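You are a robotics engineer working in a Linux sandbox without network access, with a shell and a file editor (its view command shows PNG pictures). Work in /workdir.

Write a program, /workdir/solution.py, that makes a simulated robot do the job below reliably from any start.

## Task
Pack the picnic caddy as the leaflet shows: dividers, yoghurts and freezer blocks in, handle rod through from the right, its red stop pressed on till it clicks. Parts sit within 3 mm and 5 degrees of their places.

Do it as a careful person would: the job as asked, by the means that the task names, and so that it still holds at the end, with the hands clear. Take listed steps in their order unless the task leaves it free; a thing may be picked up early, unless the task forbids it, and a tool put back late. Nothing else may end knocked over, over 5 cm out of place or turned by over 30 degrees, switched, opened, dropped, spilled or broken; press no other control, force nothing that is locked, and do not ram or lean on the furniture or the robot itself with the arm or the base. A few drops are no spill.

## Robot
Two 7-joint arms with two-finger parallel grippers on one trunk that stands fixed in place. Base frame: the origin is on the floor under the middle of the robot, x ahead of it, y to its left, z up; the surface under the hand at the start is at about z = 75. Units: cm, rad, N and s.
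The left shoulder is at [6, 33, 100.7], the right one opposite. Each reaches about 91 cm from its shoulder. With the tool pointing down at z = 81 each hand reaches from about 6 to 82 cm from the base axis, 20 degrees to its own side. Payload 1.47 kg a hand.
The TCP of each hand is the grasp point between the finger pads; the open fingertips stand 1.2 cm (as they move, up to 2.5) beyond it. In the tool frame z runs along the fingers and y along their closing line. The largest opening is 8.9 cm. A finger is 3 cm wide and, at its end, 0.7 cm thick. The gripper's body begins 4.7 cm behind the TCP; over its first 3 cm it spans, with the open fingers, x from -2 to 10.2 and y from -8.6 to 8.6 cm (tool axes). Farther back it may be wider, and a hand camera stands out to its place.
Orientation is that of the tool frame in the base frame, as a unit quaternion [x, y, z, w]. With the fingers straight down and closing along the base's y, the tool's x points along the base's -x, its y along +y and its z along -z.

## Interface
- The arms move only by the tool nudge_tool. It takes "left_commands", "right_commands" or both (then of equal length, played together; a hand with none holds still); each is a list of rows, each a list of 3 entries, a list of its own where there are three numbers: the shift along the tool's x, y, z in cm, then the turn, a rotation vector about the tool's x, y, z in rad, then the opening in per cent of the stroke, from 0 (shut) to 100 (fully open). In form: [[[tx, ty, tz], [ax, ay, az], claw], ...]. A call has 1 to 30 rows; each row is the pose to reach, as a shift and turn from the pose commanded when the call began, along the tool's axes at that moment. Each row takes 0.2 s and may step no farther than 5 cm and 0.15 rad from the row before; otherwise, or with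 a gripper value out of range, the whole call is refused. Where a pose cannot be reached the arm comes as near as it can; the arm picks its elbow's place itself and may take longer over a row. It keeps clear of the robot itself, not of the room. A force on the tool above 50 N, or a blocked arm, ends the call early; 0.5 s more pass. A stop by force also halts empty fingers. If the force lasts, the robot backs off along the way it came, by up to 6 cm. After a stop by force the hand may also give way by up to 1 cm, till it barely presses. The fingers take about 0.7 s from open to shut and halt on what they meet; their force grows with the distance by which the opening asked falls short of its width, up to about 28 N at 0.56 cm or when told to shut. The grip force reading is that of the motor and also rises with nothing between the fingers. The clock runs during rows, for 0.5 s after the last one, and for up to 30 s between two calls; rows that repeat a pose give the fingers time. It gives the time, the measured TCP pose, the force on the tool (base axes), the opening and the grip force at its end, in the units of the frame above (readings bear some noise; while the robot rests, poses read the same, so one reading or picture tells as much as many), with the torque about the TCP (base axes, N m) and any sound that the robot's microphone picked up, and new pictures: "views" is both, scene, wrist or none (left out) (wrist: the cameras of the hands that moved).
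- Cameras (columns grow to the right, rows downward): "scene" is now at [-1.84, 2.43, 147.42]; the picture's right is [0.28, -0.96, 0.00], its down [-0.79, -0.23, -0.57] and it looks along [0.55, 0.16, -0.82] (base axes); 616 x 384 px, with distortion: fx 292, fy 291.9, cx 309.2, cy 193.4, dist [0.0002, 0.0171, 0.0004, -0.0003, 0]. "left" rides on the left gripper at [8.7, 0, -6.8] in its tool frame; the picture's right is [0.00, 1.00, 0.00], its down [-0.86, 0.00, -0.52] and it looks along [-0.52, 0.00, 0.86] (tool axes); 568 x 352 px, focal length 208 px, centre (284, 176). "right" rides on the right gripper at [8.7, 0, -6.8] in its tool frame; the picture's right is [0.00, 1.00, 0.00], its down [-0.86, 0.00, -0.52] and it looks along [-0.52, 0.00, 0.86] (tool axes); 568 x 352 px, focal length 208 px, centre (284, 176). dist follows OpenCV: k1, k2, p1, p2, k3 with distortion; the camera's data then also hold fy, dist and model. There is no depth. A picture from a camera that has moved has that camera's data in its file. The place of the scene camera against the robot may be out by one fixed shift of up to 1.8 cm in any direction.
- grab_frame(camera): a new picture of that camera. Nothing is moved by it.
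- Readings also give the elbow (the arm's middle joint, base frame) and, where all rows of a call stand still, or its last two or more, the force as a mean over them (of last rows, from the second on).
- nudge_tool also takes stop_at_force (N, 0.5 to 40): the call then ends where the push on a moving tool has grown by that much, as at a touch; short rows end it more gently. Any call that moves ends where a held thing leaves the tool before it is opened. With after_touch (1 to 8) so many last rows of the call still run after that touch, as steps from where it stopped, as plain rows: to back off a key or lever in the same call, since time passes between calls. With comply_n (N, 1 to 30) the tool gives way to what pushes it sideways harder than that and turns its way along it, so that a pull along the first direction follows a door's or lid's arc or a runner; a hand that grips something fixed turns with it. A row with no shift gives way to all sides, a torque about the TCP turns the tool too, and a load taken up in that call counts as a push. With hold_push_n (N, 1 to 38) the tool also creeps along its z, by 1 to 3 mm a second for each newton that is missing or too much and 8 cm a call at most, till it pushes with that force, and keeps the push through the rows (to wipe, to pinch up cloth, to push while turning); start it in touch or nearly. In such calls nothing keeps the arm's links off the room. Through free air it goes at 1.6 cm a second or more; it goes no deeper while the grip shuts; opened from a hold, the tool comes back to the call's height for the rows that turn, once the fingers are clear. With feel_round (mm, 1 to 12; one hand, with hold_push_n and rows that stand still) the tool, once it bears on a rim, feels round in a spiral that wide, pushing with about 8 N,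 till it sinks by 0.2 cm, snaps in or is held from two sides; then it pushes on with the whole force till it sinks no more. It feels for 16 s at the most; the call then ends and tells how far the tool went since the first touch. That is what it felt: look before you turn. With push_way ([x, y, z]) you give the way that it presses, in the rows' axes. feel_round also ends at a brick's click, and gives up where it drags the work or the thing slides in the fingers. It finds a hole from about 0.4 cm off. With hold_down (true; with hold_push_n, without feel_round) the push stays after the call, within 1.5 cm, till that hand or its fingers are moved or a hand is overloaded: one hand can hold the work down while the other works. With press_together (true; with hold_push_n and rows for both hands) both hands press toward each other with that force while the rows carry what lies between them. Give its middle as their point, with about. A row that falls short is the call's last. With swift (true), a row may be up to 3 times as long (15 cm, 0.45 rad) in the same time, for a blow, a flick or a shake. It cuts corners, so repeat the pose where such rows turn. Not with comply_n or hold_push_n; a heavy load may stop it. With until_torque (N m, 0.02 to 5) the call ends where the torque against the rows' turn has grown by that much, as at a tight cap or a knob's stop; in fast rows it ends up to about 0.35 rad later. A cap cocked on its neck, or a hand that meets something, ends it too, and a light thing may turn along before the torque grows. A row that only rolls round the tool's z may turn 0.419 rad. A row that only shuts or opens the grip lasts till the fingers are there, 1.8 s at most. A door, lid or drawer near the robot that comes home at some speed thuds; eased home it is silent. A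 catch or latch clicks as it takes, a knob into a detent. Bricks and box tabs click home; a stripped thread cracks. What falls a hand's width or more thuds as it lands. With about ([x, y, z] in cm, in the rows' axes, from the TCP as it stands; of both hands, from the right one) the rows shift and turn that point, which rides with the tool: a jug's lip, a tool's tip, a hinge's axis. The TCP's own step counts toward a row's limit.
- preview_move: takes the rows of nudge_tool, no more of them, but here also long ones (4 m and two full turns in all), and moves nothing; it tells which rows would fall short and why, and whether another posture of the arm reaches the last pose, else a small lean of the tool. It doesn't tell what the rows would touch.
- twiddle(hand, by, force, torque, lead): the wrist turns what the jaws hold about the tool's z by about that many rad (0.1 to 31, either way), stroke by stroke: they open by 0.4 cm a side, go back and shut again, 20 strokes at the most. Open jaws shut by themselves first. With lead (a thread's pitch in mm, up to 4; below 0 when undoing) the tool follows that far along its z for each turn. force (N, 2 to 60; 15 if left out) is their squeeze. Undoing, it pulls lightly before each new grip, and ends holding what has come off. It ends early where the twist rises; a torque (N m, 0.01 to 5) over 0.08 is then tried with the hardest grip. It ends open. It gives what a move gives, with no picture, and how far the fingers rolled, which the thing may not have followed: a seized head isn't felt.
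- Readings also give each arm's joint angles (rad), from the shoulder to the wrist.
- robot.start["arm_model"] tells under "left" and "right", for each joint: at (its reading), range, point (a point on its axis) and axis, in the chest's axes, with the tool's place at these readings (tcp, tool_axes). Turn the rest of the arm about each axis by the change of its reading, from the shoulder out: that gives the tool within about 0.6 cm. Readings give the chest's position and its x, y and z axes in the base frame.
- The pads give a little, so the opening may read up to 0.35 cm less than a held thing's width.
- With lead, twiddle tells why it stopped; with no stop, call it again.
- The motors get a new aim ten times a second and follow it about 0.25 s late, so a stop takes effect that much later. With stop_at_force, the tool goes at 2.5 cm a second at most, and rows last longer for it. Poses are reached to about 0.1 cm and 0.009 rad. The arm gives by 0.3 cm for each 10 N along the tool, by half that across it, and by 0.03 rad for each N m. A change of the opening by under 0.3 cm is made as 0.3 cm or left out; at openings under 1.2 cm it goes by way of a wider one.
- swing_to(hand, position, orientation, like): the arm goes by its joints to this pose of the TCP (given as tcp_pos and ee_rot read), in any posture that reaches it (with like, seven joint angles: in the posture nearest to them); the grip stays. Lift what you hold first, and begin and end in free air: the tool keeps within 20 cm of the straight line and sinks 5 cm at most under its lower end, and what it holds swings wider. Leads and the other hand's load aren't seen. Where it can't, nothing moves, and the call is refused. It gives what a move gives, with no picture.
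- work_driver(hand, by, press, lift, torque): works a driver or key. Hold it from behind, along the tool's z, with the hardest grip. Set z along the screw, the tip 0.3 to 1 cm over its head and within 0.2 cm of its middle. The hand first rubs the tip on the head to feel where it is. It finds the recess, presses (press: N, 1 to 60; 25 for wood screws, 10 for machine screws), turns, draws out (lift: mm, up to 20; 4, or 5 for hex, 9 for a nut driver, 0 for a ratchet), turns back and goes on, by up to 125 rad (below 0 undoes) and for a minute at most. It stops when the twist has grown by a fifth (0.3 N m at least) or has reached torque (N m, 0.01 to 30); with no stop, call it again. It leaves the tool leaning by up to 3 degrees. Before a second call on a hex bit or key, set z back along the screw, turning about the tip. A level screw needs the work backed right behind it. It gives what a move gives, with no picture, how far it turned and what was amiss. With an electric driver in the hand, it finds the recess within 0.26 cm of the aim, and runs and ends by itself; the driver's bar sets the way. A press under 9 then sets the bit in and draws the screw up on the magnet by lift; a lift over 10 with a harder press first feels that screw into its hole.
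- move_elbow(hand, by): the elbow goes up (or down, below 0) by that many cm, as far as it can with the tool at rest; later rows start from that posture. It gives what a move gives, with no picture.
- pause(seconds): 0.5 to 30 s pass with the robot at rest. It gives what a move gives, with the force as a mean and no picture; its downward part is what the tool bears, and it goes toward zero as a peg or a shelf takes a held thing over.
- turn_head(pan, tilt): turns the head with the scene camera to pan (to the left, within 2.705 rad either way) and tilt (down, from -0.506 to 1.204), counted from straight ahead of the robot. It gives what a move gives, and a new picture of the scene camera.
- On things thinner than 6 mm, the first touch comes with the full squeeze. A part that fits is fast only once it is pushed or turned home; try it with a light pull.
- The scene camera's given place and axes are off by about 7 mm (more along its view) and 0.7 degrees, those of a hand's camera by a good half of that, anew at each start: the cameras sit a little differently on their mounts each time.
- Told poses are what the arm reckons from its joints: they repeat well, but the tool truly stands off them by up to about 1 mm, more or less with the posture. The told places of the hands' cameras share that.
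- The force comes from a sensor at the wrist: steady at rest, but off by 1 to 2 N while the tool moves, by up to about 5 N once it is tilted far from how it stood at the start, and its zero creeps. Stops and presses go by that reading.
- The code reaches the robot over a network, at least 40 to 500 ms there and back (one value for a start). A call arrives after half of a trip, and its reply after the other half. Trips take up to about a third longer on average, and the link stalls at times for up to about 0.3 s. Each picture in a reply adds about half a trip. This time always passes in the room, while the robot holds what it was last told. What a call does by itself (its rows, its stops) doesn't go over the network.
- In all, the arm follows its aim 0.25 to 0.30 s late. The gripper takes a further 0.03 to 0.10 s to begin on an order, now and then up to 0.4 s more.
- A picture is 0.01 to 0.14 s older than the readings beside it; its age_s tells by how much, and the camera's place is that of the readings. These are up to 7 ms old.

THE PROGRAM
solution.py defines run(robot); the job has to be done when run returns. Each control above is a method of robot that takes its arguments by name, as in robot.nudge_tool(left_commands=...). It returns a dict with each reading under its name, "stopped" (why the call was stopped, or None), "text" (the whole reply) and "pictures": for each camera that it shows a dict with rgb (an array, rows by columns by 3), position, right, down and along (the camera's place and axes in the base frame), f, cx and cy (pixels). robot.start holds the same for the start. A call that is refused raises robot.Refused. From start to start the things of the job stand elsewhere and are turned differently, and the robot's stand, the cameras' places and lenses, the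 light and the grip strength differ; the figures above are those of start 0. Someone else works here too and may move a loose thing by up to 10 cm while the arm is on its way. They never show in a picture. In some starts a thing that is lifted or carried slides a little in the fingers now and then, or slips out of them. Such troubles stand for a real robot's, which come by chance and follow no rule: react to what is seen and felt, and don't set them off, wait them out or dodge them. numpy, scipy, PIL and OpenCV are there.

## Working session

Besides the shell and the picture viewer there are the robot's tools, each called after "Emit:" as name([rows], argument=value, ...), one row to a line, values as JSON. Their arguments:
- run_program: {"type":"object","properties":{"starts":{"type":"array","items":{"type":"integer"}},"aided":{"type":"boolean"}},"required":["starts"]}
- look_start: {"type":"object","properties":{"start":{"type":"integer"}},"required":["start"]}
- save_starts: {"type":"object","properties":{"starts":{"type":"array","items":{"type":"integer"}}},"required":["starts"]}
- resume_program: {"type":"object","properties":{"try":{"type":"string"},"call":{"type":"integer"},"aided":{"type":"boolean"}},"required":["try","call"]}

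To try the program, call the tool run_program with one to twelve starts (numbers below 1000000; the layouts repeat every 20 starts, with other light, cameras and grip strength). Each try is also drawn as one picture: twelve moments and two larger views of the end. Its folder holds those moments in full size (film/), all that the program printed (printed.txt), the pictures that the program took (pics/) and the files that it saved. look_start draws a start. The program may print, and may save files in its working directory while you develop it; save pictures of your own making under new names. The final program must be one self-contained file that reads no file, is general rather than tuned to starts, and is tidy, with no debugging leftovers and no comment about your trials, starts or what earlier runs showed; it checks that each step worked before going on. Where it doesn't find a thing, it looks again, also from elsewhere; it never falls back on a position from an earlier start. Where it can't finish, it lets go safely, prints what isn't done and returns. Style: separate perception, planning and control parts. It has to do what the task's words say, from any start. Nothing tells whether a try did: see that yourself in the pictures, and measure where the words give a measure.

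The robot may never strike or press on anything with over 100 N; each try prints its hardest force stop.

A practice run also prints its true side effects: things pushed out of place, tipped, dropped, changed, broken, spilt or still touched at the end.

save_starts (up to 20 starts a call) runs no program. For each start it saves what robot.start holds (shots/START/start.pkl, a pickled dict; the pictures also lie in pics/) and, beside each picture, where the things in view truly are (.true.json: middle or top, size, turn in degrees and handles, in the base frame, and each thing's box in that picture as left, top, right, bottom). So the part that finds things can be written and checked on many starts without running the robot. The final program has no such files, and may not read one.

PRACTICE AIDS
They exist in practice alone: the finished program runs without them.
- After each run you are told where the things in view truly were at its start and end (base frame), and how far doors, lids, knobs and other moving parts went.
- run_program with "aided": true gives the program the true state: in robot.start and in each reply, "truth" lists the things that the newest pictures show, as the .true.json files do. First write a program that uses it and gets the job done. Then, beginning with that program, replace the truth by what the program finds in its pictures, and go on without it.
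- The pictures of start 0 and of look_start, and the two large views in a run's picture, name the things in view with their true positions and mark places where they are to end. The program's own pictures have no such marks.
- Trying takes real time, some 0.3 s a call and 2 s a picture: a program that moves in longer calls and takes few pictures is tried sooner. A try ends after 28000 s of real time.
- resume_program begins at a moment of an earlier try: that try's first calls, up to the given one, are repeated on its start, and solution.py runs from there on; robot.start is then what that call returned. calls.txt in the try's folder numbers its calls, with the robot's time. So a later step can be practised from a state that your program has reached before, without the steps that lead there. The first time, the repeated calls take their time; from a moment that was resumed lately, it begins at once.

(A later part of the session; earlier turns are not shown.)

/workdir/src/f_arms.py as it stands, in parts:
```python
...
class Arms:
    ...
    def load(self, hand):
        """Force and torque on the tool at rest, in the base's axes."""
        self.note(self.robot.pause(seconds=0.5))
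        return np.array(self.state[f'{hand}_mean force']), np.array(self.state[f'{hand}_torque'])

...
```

Emit:
resume_program(try="009_start14", call=406, aided=true)

```text
start 14: the program ran to its end; ended at 731 s after 73 calls; force stops 0; side effects: none; picture: runs/010_start14/film.png
truly, at the start (base frame, cm): wooden picnic caddy middle [39.8, 7.1, 82.8], turned -90.0 degrees; short divider middle [35.8, 44.9, 77.8], turned -87.0 degrees; short divider middle [36.4, 30.1, 77.8], turned -87.0 degrees; short divider middle [30.8, 44.7, 77.8], turned -87.0 degrees; long divider middle [40.9, 37.7, 77.8], turned -87.0 degrees; handle rod middle [25.7, 37.1, 77.0], turned -72.0 degrees; sealed grape yoghurt middle [38.2, -12.7, 80.3], turned -92.0 degrees; sealed grape yoghurt middle [38.0, -20.3, 80.3], turned -92.0 degrees; sealed grape yoghurt middle [37.7, -27.9, 80.3], turned -92.0 degrees; blue freezer block middle [37.5, -35.5, 80.2], turned -92.0 degrees; sealed orange yoghurt middle [29.0, -12.4, 80.3], turned -92.0 degrees; sealed orange yoghurt middle [28.8, -20.0, 80.3], turned -92.0 degrees; sealed orange yoghurt middle [28.5, -27.6, 80.3], turned -92.0 degrees; blue freezer block middle [28.3, -35.2, 80.2], turned -92.0 degrees; red end stop middle [31.1, 29.9, 76.3], turned -87.0 degrees; caddy leaflet middle [65.5, 5.5, 88.3], turned -90.0 degrees
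truly, at the end (base frame, cm): wooden picnic caddy middle [39.8, 8.1, 82.8], turned -90.0 degrees; short divider middle [39.7, 13.8, 78.1], turned -180.0 degrees; short divider middle [39.7, 8.2, 78.1], turned -180.0 degrees; short divider middle [39.8, 2.4, 78.1], turned -180.0 degrees; long divider middle [39.7, 8.1, 78.1], turned -90.0 degrees; handle rod middle [39.8, 8.1, 88.9], turned 0.0 degrees; sealed grape yoghurt middle [42.6, 16.3, 80.6], turned -90.0 degrees; sealed grape yoghurt middle [42.6, 5.5, 80.6], turned -90.0 degrees; sealed grape yoghurt middle [42.6, -0.4, 80.6], turned -90.0 degrees; blue freezer block middle [42.6, 11.0, 80.5], turned -89.0 degrees; sealed orange yoghurt middle [37.1, 16.6, 80.6], turned -89.0 degrees; sealed orange yoghurt middle [37.0, 10.9, 80.6], turned -88.0 degrees; sealed orange yoghurt middle [36.6, 0.0, 80.6], turned -90.0 degrees; blue freezer block middle [37.0, 5.2, 80.5], turned -87.0 degrees; red end stop middle [39.7, 21.3, 88.9], turned 0.0 degrees; left caddy tray middle [32.9, 37.4, 75.9], turned -87.0 degrees
.4, 82.8]
5 1.1 -0.3 [39.99 23.24 89.61] -7.74 [40.0, 20.8, 88.9] [39.9, 7.3, 88.9] [39.9, 7.4, 82.8]
6 3.6 2.2 [40.02 23.11 89.62] -7.8 [40.0, 20.6, 88.9] [39.9, 7.3, 88.9] [39.9, 7.4, 82.8]
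7 5.8 4.8 [40.07 23.09 89.65] -7.79 [40.1, 20.6, 89.0] [39.9, 7.3, 88.9] [39.9, 7.4, 82.8]
8 7.7 7.0 [40.02 23.08 89.69] -7.77 [40.0, 20.6, 89.0] [39.9, 7.3, 89.0] [39.9, 7.4, 82.8]
9 9.3 7.4 [40.12 23.04 89.71] -7.79 [40.1, 20.6, 89.0] [39.9, 7.3, 89.0] [39.9, 7.4, 82.8]
10 13.0 11.7 [40.12 23.   89.68] -7.81 [40.1, 20.6, 89.0] [39.9, 7.2, 89.0] [39.9, 7.4, 82.8]
11 14.6 13.6 [40.13 22.97 89.68] -7.8 [40.1, 20.6, 89.0] [39.9, 7.2, 89.0] [39.9, 7.4, 82.8]
12 13.9 14.6 [40.13 22.75 89.69] -7.75 [40.2, 20.6, 89.0] [39.9, 7.3, 89.0] [39.9, 7.4, 82.8]
13 15.0 15.0 [40.14 22.66 89.74] -7.69 [40.1, 20.6, 89.0] [40.0, 7.3, 89.0] [39.9, 7.4, 82.8]
14 16.4 17.6 [40.12 22.6  89.73] -7.68 [40.2, 20.7, 89.0] [40.0, 7.3, 89.0] [39.9, 7.4, 82.8]
15 17.2 19.7 [40.14 22.47 89.73] -7.67 [40.2, 20.7, 89.0] [40.0, 7.4, 89.0] [39.9, 7.4, 82.8]
16 20.2 21.7 [40.15 22.46 89.73] -7.66 [40.2, 20.7, 89.0] [40.0, 7.4, 89.0] [39.9, 7.4, 82.8]
   ! 51 nudge_tool heard: snap
17 22.2 21.6 [40.14 22.39 89.7 ] -7.65 [40.2, 20.6, 89.0] [40.0, 7.4, 89.0] [39.9, 7.4, 82.8]
18 24.3 23.9 [40.15 22.39 89.7 ] -7.65 [40.2, 20.6, 89.0] [40.0, 7.4, 89.0] [40.0, 7.4, 82.8]
19 28.1 25.6 [40.16 22.39 89.71] -7.65 [40.2, 20.6, 89.0] [40.0, 7.4, 89.0] [40.0, 7.4, 82.8]
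20 30.3 27.8 [40.17 22.38 89.71] -7.65 [40.2, 20.6, 89.0] [40.1, 7.4, 89.0] [40.0, 7.4, 82.8]
21 34.3 30.1 [40.2  22.42 89.71] -7.65 [40.2, 20.6, 89.0] [40.1, 7.4, 89.0] [40.0, 7.4, 82.8]
(array([ 0.93, 19.85, -0.47]), array([ 0.05,  0.06, -0.03]))
[{'name': 'wooden picnic caddy', 'centre': [39.8, 8.1, 82.8], 'size': [24.3, 12.5, 15.7], 'yaw': -90.0, 'tilt': 0, 'foot_top_z': [75.0, 90.7]}, {'name': 'handle rod', 'centre': [39.8, 8.1, 88.9], 'size': [2.3, 2.3, 27.0], 'yaw': 0.0, 'tilt': 90, 'foot_top_z': [87.8, 90.0]}, {'name': 'red end stop', 'centre': [39.7, 21.3, 88.9], 'size': [2.3, 2.3, 1.8], 'yaw': 0.0, 'tilt': 90, 'foot_top_z': [87.4, 90.4]}]
[{'name': 'wooden picnic caddy', 'centre': [39.8, 8.1, 82.8], 'size': [24.3, 12.5, 15.7], 'yaw': -90.0, 'tilt': 0, 'foot_top_z': [75.0, 90.7]}, {'name': 'handle rod', 'centre': [39.8, 8.1, 88.9], 'size': [2.3, 2.3, 27.0], 'yaw': 0.0, 'tilt': 90, 'foot_top_z': [87.8, 90.0]}, {'name': 'red end stop', 'centre': [39.7, 21.3, 88.9], 'size': [2.3, 2.3, 1.8], 'yaw': 0.0, 'tilt': 90, 'foot_top_z': [87.4, 90.4]}]
```

```bash
cd /workdir && cat runs/010_start14/printed.txt | cut -c1-220 | head -40; tail -30 runs/010_start14/calls.txt | cut -c1-200; grep -n -i "heard\|snap\|click" runs/009_start14/*.txt | cut -c1-250 | head
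```

```text
[40.06 24.54 89.57]
0 1.1 -0.3 [40.06 24.55 89.58] -7.74 [40.0, 22.1, 88.9] [39.9, 7.3, 88.9] [39.9, 7.4, 82.8]
1 1.0 -0.3 [39.98 24.33 89.58] -7.74 [40.0, 21.8, 88.9] [39.9, 7.3, 88.9] [39.9, 7.4, 82.8]
2 1.1 -0.2 [40.02 23.98 89.58] -7.74 [40.0, 21.5, 88.9] [39.9, 7.3, 88.9] [39.9, 7.4, 82.8]
3 1.2 -0.3 [40.04 23.8  89.57] -7.74 [40.0, 21.3, 88.9] [39.9, 7.3, 88.9] [39.9, 7.4, 82.8]
4 1.1 -0.3 [40.05 23.6  89.57] -7.74 [40.0, 21.1, 88.9] [39.9, 7.3, 88.9] [39.9, 7.4, 82.8]
5 1.1 -0.3 [39.99 23.24 89.61] -7.74 [40.0, 20.8, 88.9] [39.9, 7.3, 88.9] [39.9, 7.4, 82.8]
6 3.6 2.2 [40.02 23.11 89.62] -7.8 [40.0, 20.6, 88.9] [39.9, 7.3, 88.9] [39.9, 7.4, 82.8]
7 5.8 4.8 [40.07 23.09 89.65] -7.79 [40.1, 20.6, 89.0] [39.9, 7.3, 88.9] [39.9, 7.4, 82.8]
8 7.7 7.0 [40.02 23.08 89.69] -7.77 [40.0, 20.6, 89.0] [39.9, 7.3, 89.0] [39.9, 7.4, 82.8]
9 9.3 7.4 [40.12 23.04 89.71] -7.79 [40.1, 20.6, 89.0] [39.9, 7.3, 89.0] [39.9, 7.4, 82.8]
10 13.0 11.7 [40.12 23.   89.68] -7.81 [40.1, 20.6, 89.0] [39.9, 7.2, 89.0] [39.9, 7.4, 82.8]
11 14.6 13.6 [40.13 22.97 89.68] -7.8 [40.1, 20.6, 89.0] [39.9, 7.2, 89.0] [39.9, 7.4, 82.8]
12 13.9 14.6 [40.13 22.75 89.69] -7.75 [40.2, 20.6, 89.0] [39.9, 7.3, 89.0] [39.9, 7.4, 82.8]
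13 15.0 15.0 [40.14 22.66 89.74] -7.69 [40.1, 20.6, 89.0] [40.0, 7.3, 89.0] [39.9, 7.4, 82.8]
14 16.4 17.6 [40.12 22.6  89.73] -7.68 [40.2, 20.7, 89.0] [40.0, 7.3, 89.0] [39.9, 7.4, 82.8]
15 17.2 19.7 [40.14 22.47 89.73] -7.67 [40.2, 20.7, 89.0] [40.0, 7.4, 89.0] [39.9, 7.4, 82.8]
16 20.2 21.7 [40.15 22.46 89.73] -7.66 [40.2, 20.7, 89.0] [40.0, 7.4, 89.0] [39.9, 7.4, 82.8]
   ! 51 nudge_tool heard: snap
17 22.2 21.6 [40.14 22.39 89.7 ] -7.65 [40.2, 20.6, 89.0] [40.0, 7.4, 89.0] [39.9, 7.4, 82.8]
18 24.3 23.9 [40.15 22.39 89.7 ] -7.65 [40.2, 20.6, 89.0] [40.0, 7.4, 89.0] [40.0, 7.4, 82.8]
19 28.1 25.6 [40.16 22.39 89.71] -7.65 [40.2, 20.6, 89.0] [40.0, 7.4, 89.0] [40.0, 7.4, 82.8]
20 30.3 27.8 [40.17 22.38 89.71] -7.65 [40.2, 20.6, 89.0] [40.1, 7.4, 89.0] [40.0, 7.4, 82.8]
21 34.3 30.1 [40.2  22.42 89.71] -7.65 [40.2, 20.6, 89.0] [40.1, 7.4, 89.0] [40.0, 7.4, 82.8]
(array([ 0.93, 19.85, -0.47]), array([ 0.05,  0.06, -0.03]))
[{'name': 'wooden picnic caddy', 'centre': [39.8, 8.1, 82.8], 'size': [24.3, 12.5, 15.7], 'yaw': -90.0, 'tilt': 0, 'foot_top_z': [75.0, 90.7]}, {'name': 'handle rod', 'centre': [39.8, 8.1, 88.9], 'size': [2.3, 2.3, 27.0]
[{'name': 'wooden picnic caddy', 'centre': [39.8, 8.1, 82.8], 'size': [24.3, 12.5, 15.7], 'yaw': -90.0, 'tilt': 0, 'foot_top_z': [75.0, 90.7]}, {'name': 'handle rod', 'centre': [39.8, 8.1, 88.9], 'size': [2.3, 2.3, 27.0]
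450 704.6 s grab_frame
451 705.9 s nudge_tool
452 707.0 s pause
453 707.1 s grab_frame
454 708.5 s nudge_tool
455 709.6 s pause
456 709.7 s grab_frame
457 711.1 s nudge_tool
458 712.2 s pause
459 712.3 s grab_frame
460 713.6 s nudge_tool
461 714.8 s pause
462 714.9 s grab_frame
463 716.2 s nudge_tool
464 717.4 s pause
465 717.5 s grab_frame
466 718.8 s nudge_tool
467 720.0 s pause
468 720.1 s grab_frame
469 721.4 s nudge_tool
470 722.5 s pause
471 722.7 s grab_frame
472 724.0 s nudge_tool
473 725.3 s nudge_tool
474 726.4 s pause
475 727.7 s nudge_tool
476 729.1 s nudge_tool
477 730.6 s nudge_tool
478 730.7 s grab_frame
479 730.9 s grab_frame
```

View /workdir/runs/010_start14/film.png

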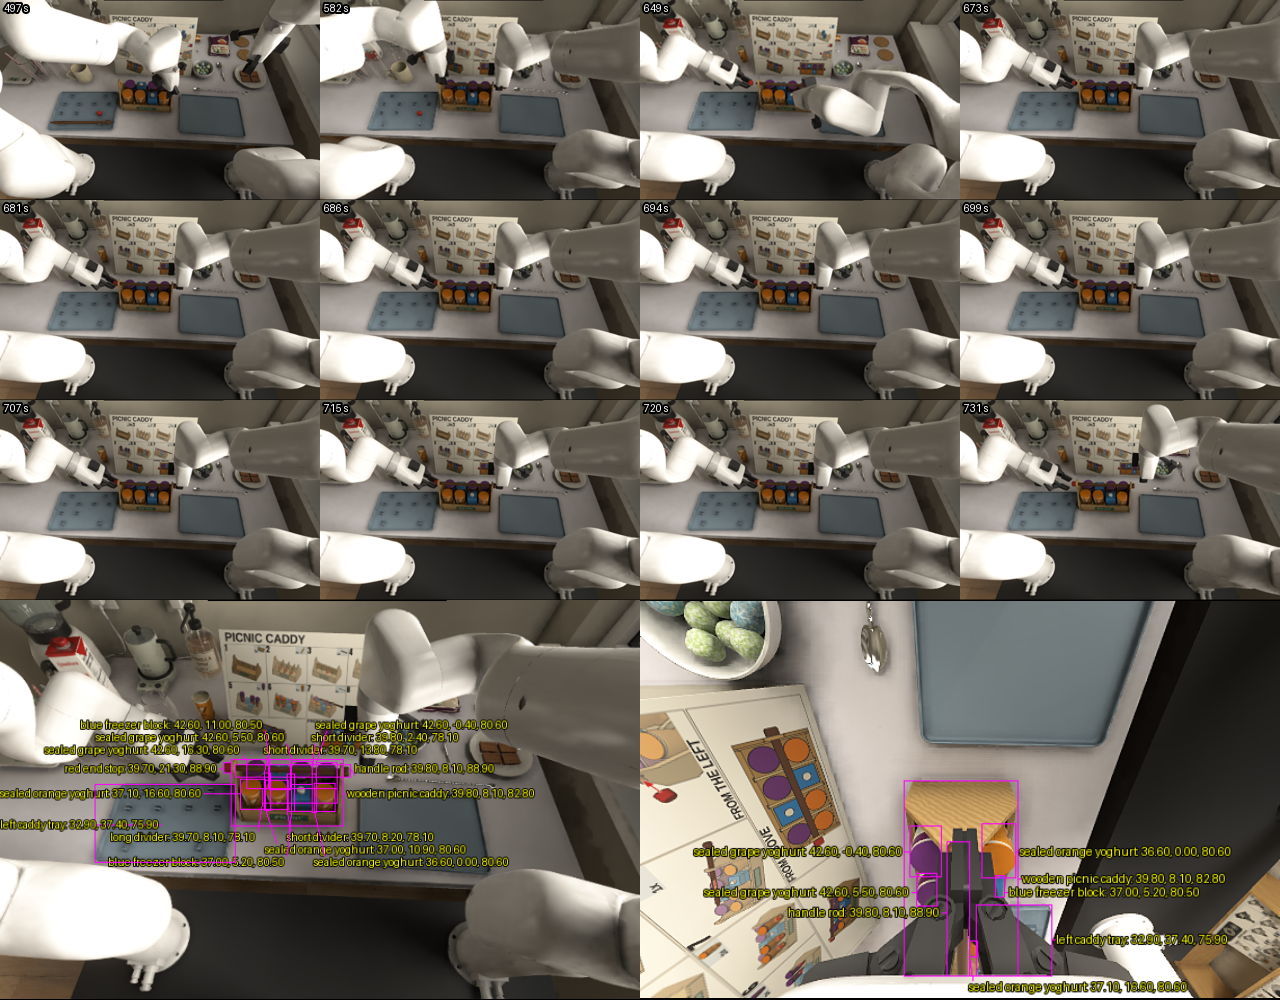

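```bash
cd /workdir && cat dev/mont.py && python dev/mont.py m0.png 4 0.65 0 $(for i in 0 1 2 3 4 5 6 7 8 9 10 11 12 13 15 16 17 18 19; do echo shots/$i/pics/000_scene.png; done); ls runs/007_start14 | head -80 | tr '\n' ' '; python -c "
import pickle
s=pickle.load(open('shots/3/start.pkl','rb'));print(s.keys()); print(s['text'])"
```

```text
import sys
from PIL import Image
# usage: mont.py out cols scale rot files...
out,cols,sc,rot=sys.argv[1],int(sys.argv[2]),float(sys.argv[3]),int(sys.argv[4]); fs=sys.argv[5:]
ims=[Image.open(f).convert('RGB') for f in fs]
ims=[i.rotate(rot) if i.size==(568,352) else i for i in ims]
w=int(max(i.size[0] for i in ims)*sc);h=int(max(i.size[1] for i in ims)*sc)
W=Image.new('RGB',(w*cols,h*((len(ims)+cols-1)//cols)))
for k,i in enumerate(ims): W.paste(i.resize((int(i.size[0]*sc),int(i.size[1]*sc)),Image.BICUBIC),(w*(k%cols),h*(k//cols)))
W.save(out)
calls.txt film film.png o006.jpg o008.jpg o010.jpg o012.jpg o016.jpg o018.jpg o020.jpg o022.jpg o025.jpg o032.jpg o033.jpg o035.jpg o036.jpg o041.jpg o042.jpg o047.jpg o054.jpg o055.jpg o057.jpg o058.jpg o060.jpg o061.jpg o066.jpg o067.jpg o072.jpg o080.jpg o081.jpg o083.jpg o084.jpg o086.jpg o087.jpg o089.jpg o090.jpg o092.jpg o093.jpg o098.jpg o099.jpg o104.jpg o111.jpg o112.jpg o114.jpg o115.jpg o118.jpg o119.jpg o121.jpg o122.jpg o124.jpg o125.jpg o130.jpg o131.jpg pics printed.txt solution.py v006.pkl v008.pkl v010.pkl v012.pkl v016.pkl v018.pkl v020.pkl v022.pkl v025.pkl v032.pkl v033.pkl v035.pkl v036.pkl v041.pkl v042.pkl v047.pkl v054.pkl v055.pkl v057.pkl v058.pkl v060.pkl v061.pkl v066.pkl v067.pkl dict_keys(['stopped', 'text', 'clock', 'left_tcp_pos', 'left_ee_rot', 'left_wrist_force', 'left_torque', 'left_opening', 'left_grip_force', 'left_joint angles', 'left_elbow', 'right_tcp_pos',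 'right_ee_rot', 'right_wrist_force', 'right_torque', 'right_opening', 'right_grip_force', 'right_joint angles', 'right_elbow', 'chest position', 'chest axes', 'head pan, tilt', 'pictures', 'arm_model'])
clock: 0.0
left_tcp_pos: [37.6, 26.89, 111.92]
left_ee_rot: [-0.001, 1.0, 0.001, 0.0]
left_wrist_force: [0.0, 0.0, 0.0]
left_torque: [0.0, 0.0, 0.0]
left_opening: 8.88
left_grip_force: 0.1
left_joint angles: [1.319, -0.771, -0.682, 2.046, -0.463, 1.724, -2.424]
left_elbow: [4.91, 50.79, 124.48]
right_tcp_pos: [38.81, -5.25, 107.1]
right_ee_rot: [0.0, 1.0, 0.0, 0.0]
right_wrist_force: [0.0, 0.0, 0.0]
right_torque: [0.0, 0.0, 0.0]
right_opening: 8.88
right_grip_force: 0.0
right_joint angles: [0.627, -0.169, 0.068, 1.925, 0.012, 1.386, -2.449]
right_elbow: [6.01, -32.6, 130.49]
chest position: [-0.0, -0.01, 100.7]
chest axes: [[1.0, -0.0002, 0.0], [0.0002, 1.0, 0.0], [0.0, 0.0, 1.0]]
head pan, tilt: [0.202, 0.906]
```

View /workdir/m0.png

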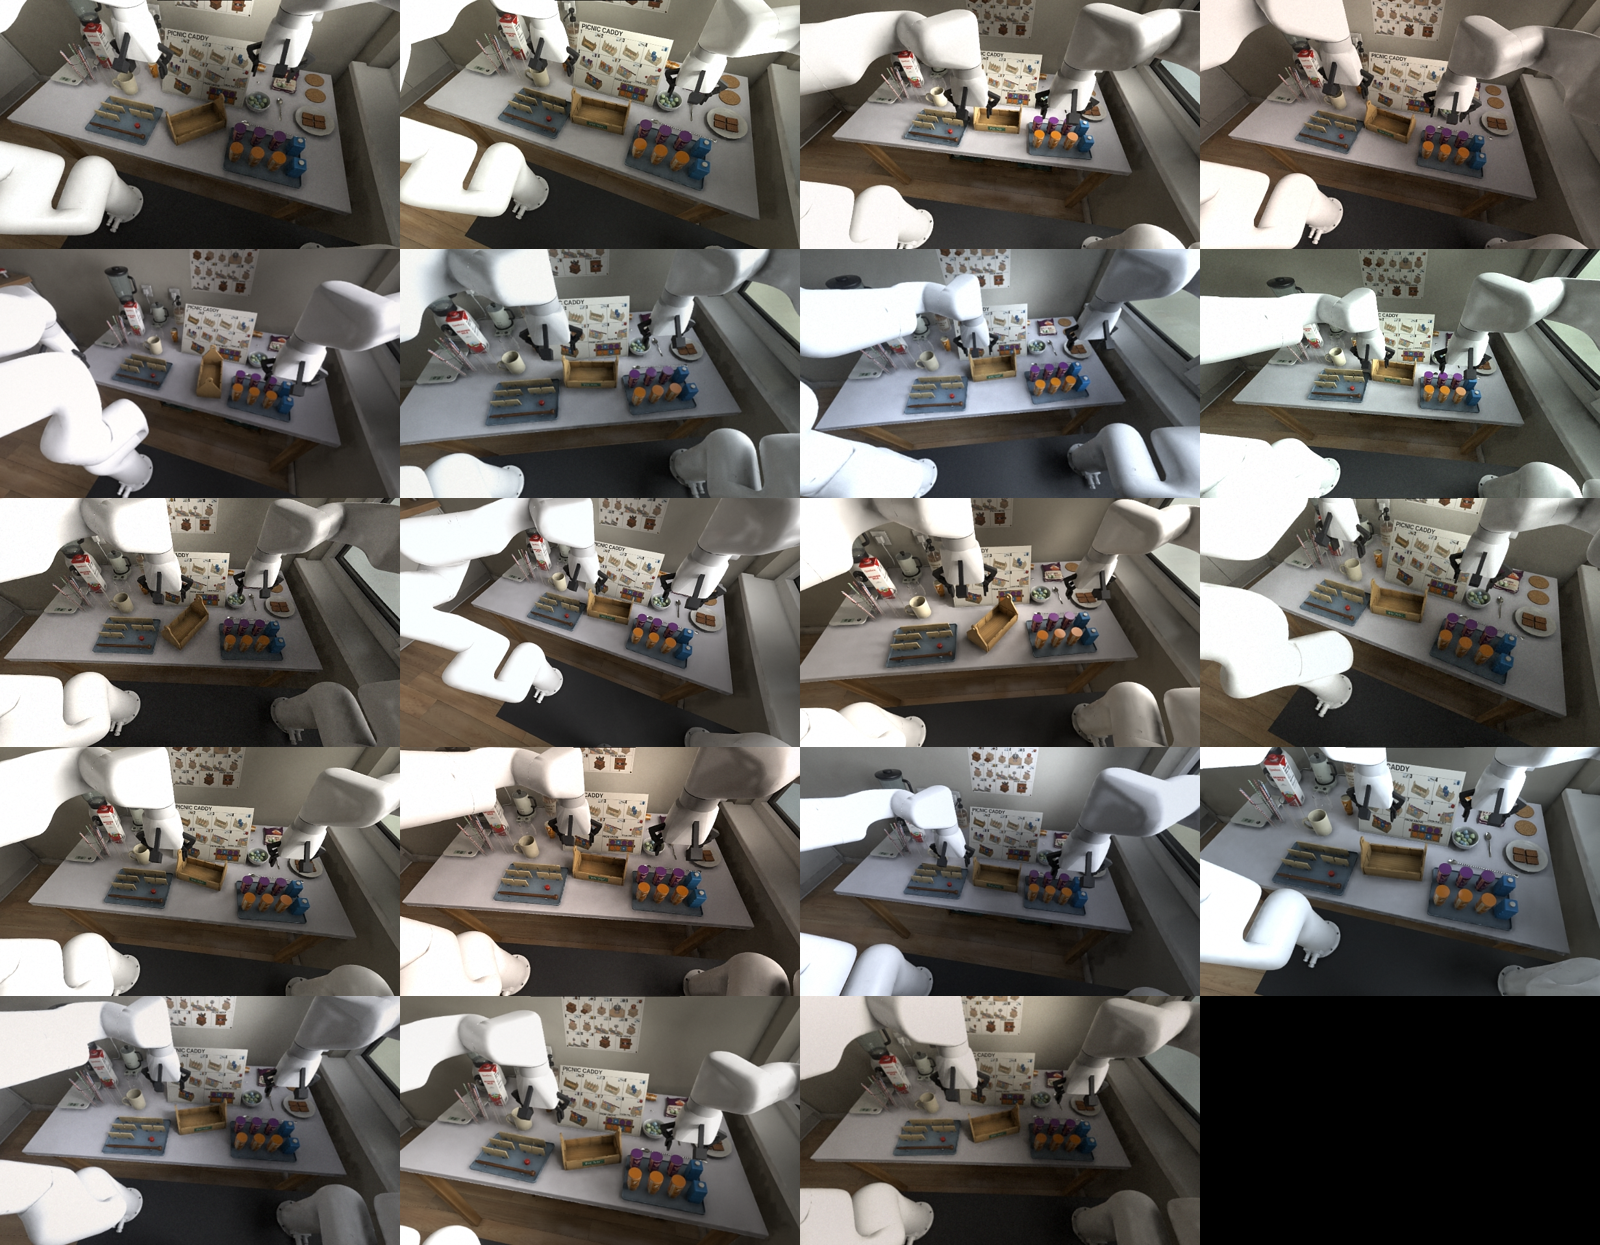

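```bash
cd /workdir && cat dev/build.py && python -c "
import json
for c in ('scene','left','right'):
    T=json.load(open(f'shots/3/pics/000_{c}.true.json'))
    print(c,[ (t['name'],t['centre'],t['yaw']) for t in T['things']])
print(T['things'][0])
"; python dev/mont.py m0.png 3 0.9 180 $(for i in 2 4 6 10 17 19; do echo shots/$i/pics/000_left.png shots/$i/pics/000_right.png; done)
```

```text
import sys,glob
parts=[open(f).read() for f in sorted(glob.glob('/workdir/src/*.py'))]
parts+=[open('/workdir/dev/'+f).read() for f in sys.argv[1:]]
s=''.join(parts); compile(s,'solution.py','exec'); open('/workdir/solution.py','w').write(s); print(len(s.splitlines()),'lines')
scene [('wooden picnic caddy', [52.6, 18.5, 82.8], -101.0), ('short divider', [47.2, 56.3, 77.8], -94.0), ('short divider', [46.2, 41.5, 77.8], -94.0), ('short divider', [42.2, 56.7, 77.8], -94.0), ('long divider', [51.5, 48.6, 77.8], -94.0), ('handle rod', [36.3, 49.6, 77.0], -78.0), ('sealed grape yoghurt', [48.5, -2.2, 80.3], -90.0), ('sealed grape yoghurt', [48.5, -9.8, 80.3], -90.0), ('sealed grape yoghurt', [48.5, -17.4, 80.3], -90.0), ('blue freezer block', [48.5, -25.0, 80.2], -90.0), ('sealed orange yoghurt', [39.3, -2.2, 80.3], -90.0), ('sealed orange yoghurt', [39.3, -9.8, 80.3], -90.0), ('sealed orange yoghurt', [39.3, -17.4, 80.3], -90.0), ('blue freezer block', [39.3, -25.0, 80.2], -90.0), ('red end stop', [40.8, 41.9, 76.3], -94.0), ('right caddy tray', [43.9, -13.6, 75.6], -90.0)]
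left [('wooden picnic caddy', [52.6, 18.5, 82.8], -101.0), ('short divider', [47.2, 56.3, 77.8], -94.0), ('short divider', [46.2, 41.5, 77.8], -94.0), ('short divider', [42.2, 56.7, 77.8], -94.0), ('long divider', [51.5, 48.6, 77.8], -94.0), ('handle rod', [36.3, 49.6, 77.0], -78.0), ('sealed grape yoghurt', [48.5, -2.2, 80.3], -90.0), ('sealed grape yoghurt', [48.5, -9.8, 80.3], -90.0), ('sealed grape yoghurt', [48.5, -17.4, 80.3], -90.0), ('blue freezer block', [48.5, -25.0, 80.2], -90.0), ('sealed orange yoghurt', [39.3, -2.2, 80.3], -90.0), ('sealed orange yoghurt', [39.3, -9.8, 80.3], -90.0), ('sealed orange yoghurt', [39.3, -17.4, 80.3], -90.0), ('blue freezer block', [39.3, -25.0, 80.2], -90.0), ('red end stop', [40.8, 41.9, 76.3], -94.0), ('right caddy tray', [43.9, -13.6, 75.6], -90.0)]
right [('wooden picnic caddy', [52.6, 18.5, 82.8], -101.0), ('short divider', [47.2, 56.3, 77.8], -94.0), ('short divider', [46.2, 41.5, 77.8], -94.0), ('short divider', [42.2, 56.7, 77.8], -94.0), ('long divider', [51.5, 48.6, 77.8], -94.0), ('handle rod', [36.3, 49.6, 77.0], -78.0), ('sealed grape yoghurt', [48.5, -2.2, 80.3], -90.0), ('sealed grape yoghurt', [48.5, -9.8, 80.3], -90.0), ('sealed grape yoghurt', [48.5, -17.4, 80.3], -90.0), ('blue freezer block', [48.5, -25.0, 80.2], -90.0), ('sealed orange yoghurt', [39.3, -2.2, 80.3], -90.0), ('sealed orange yoghurt', [39.3, -9.8, 80.3], -90.0), ('sealed orange yoghurt', [39.3, -17.4, 80.3], -90.0), ('blue freezer block', [39.3, -25.0, 80.2], -90.0), ('red end stop', [40.8, 41.9, 76.3], -94.0), ('right caddy tray', [43.9, -13.6, 75.6], -90.0)]
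{'name': 'wooden picnic caddy', 'centre': [52.6, 18.5, 82.8], 'size': [24.3, 12.5, 15.7], 'yaw': -101.0, 'tilt': 0, 'foot_top_z': [75.0, 90.7], 'box': [331, 134, 511, 235]}
```

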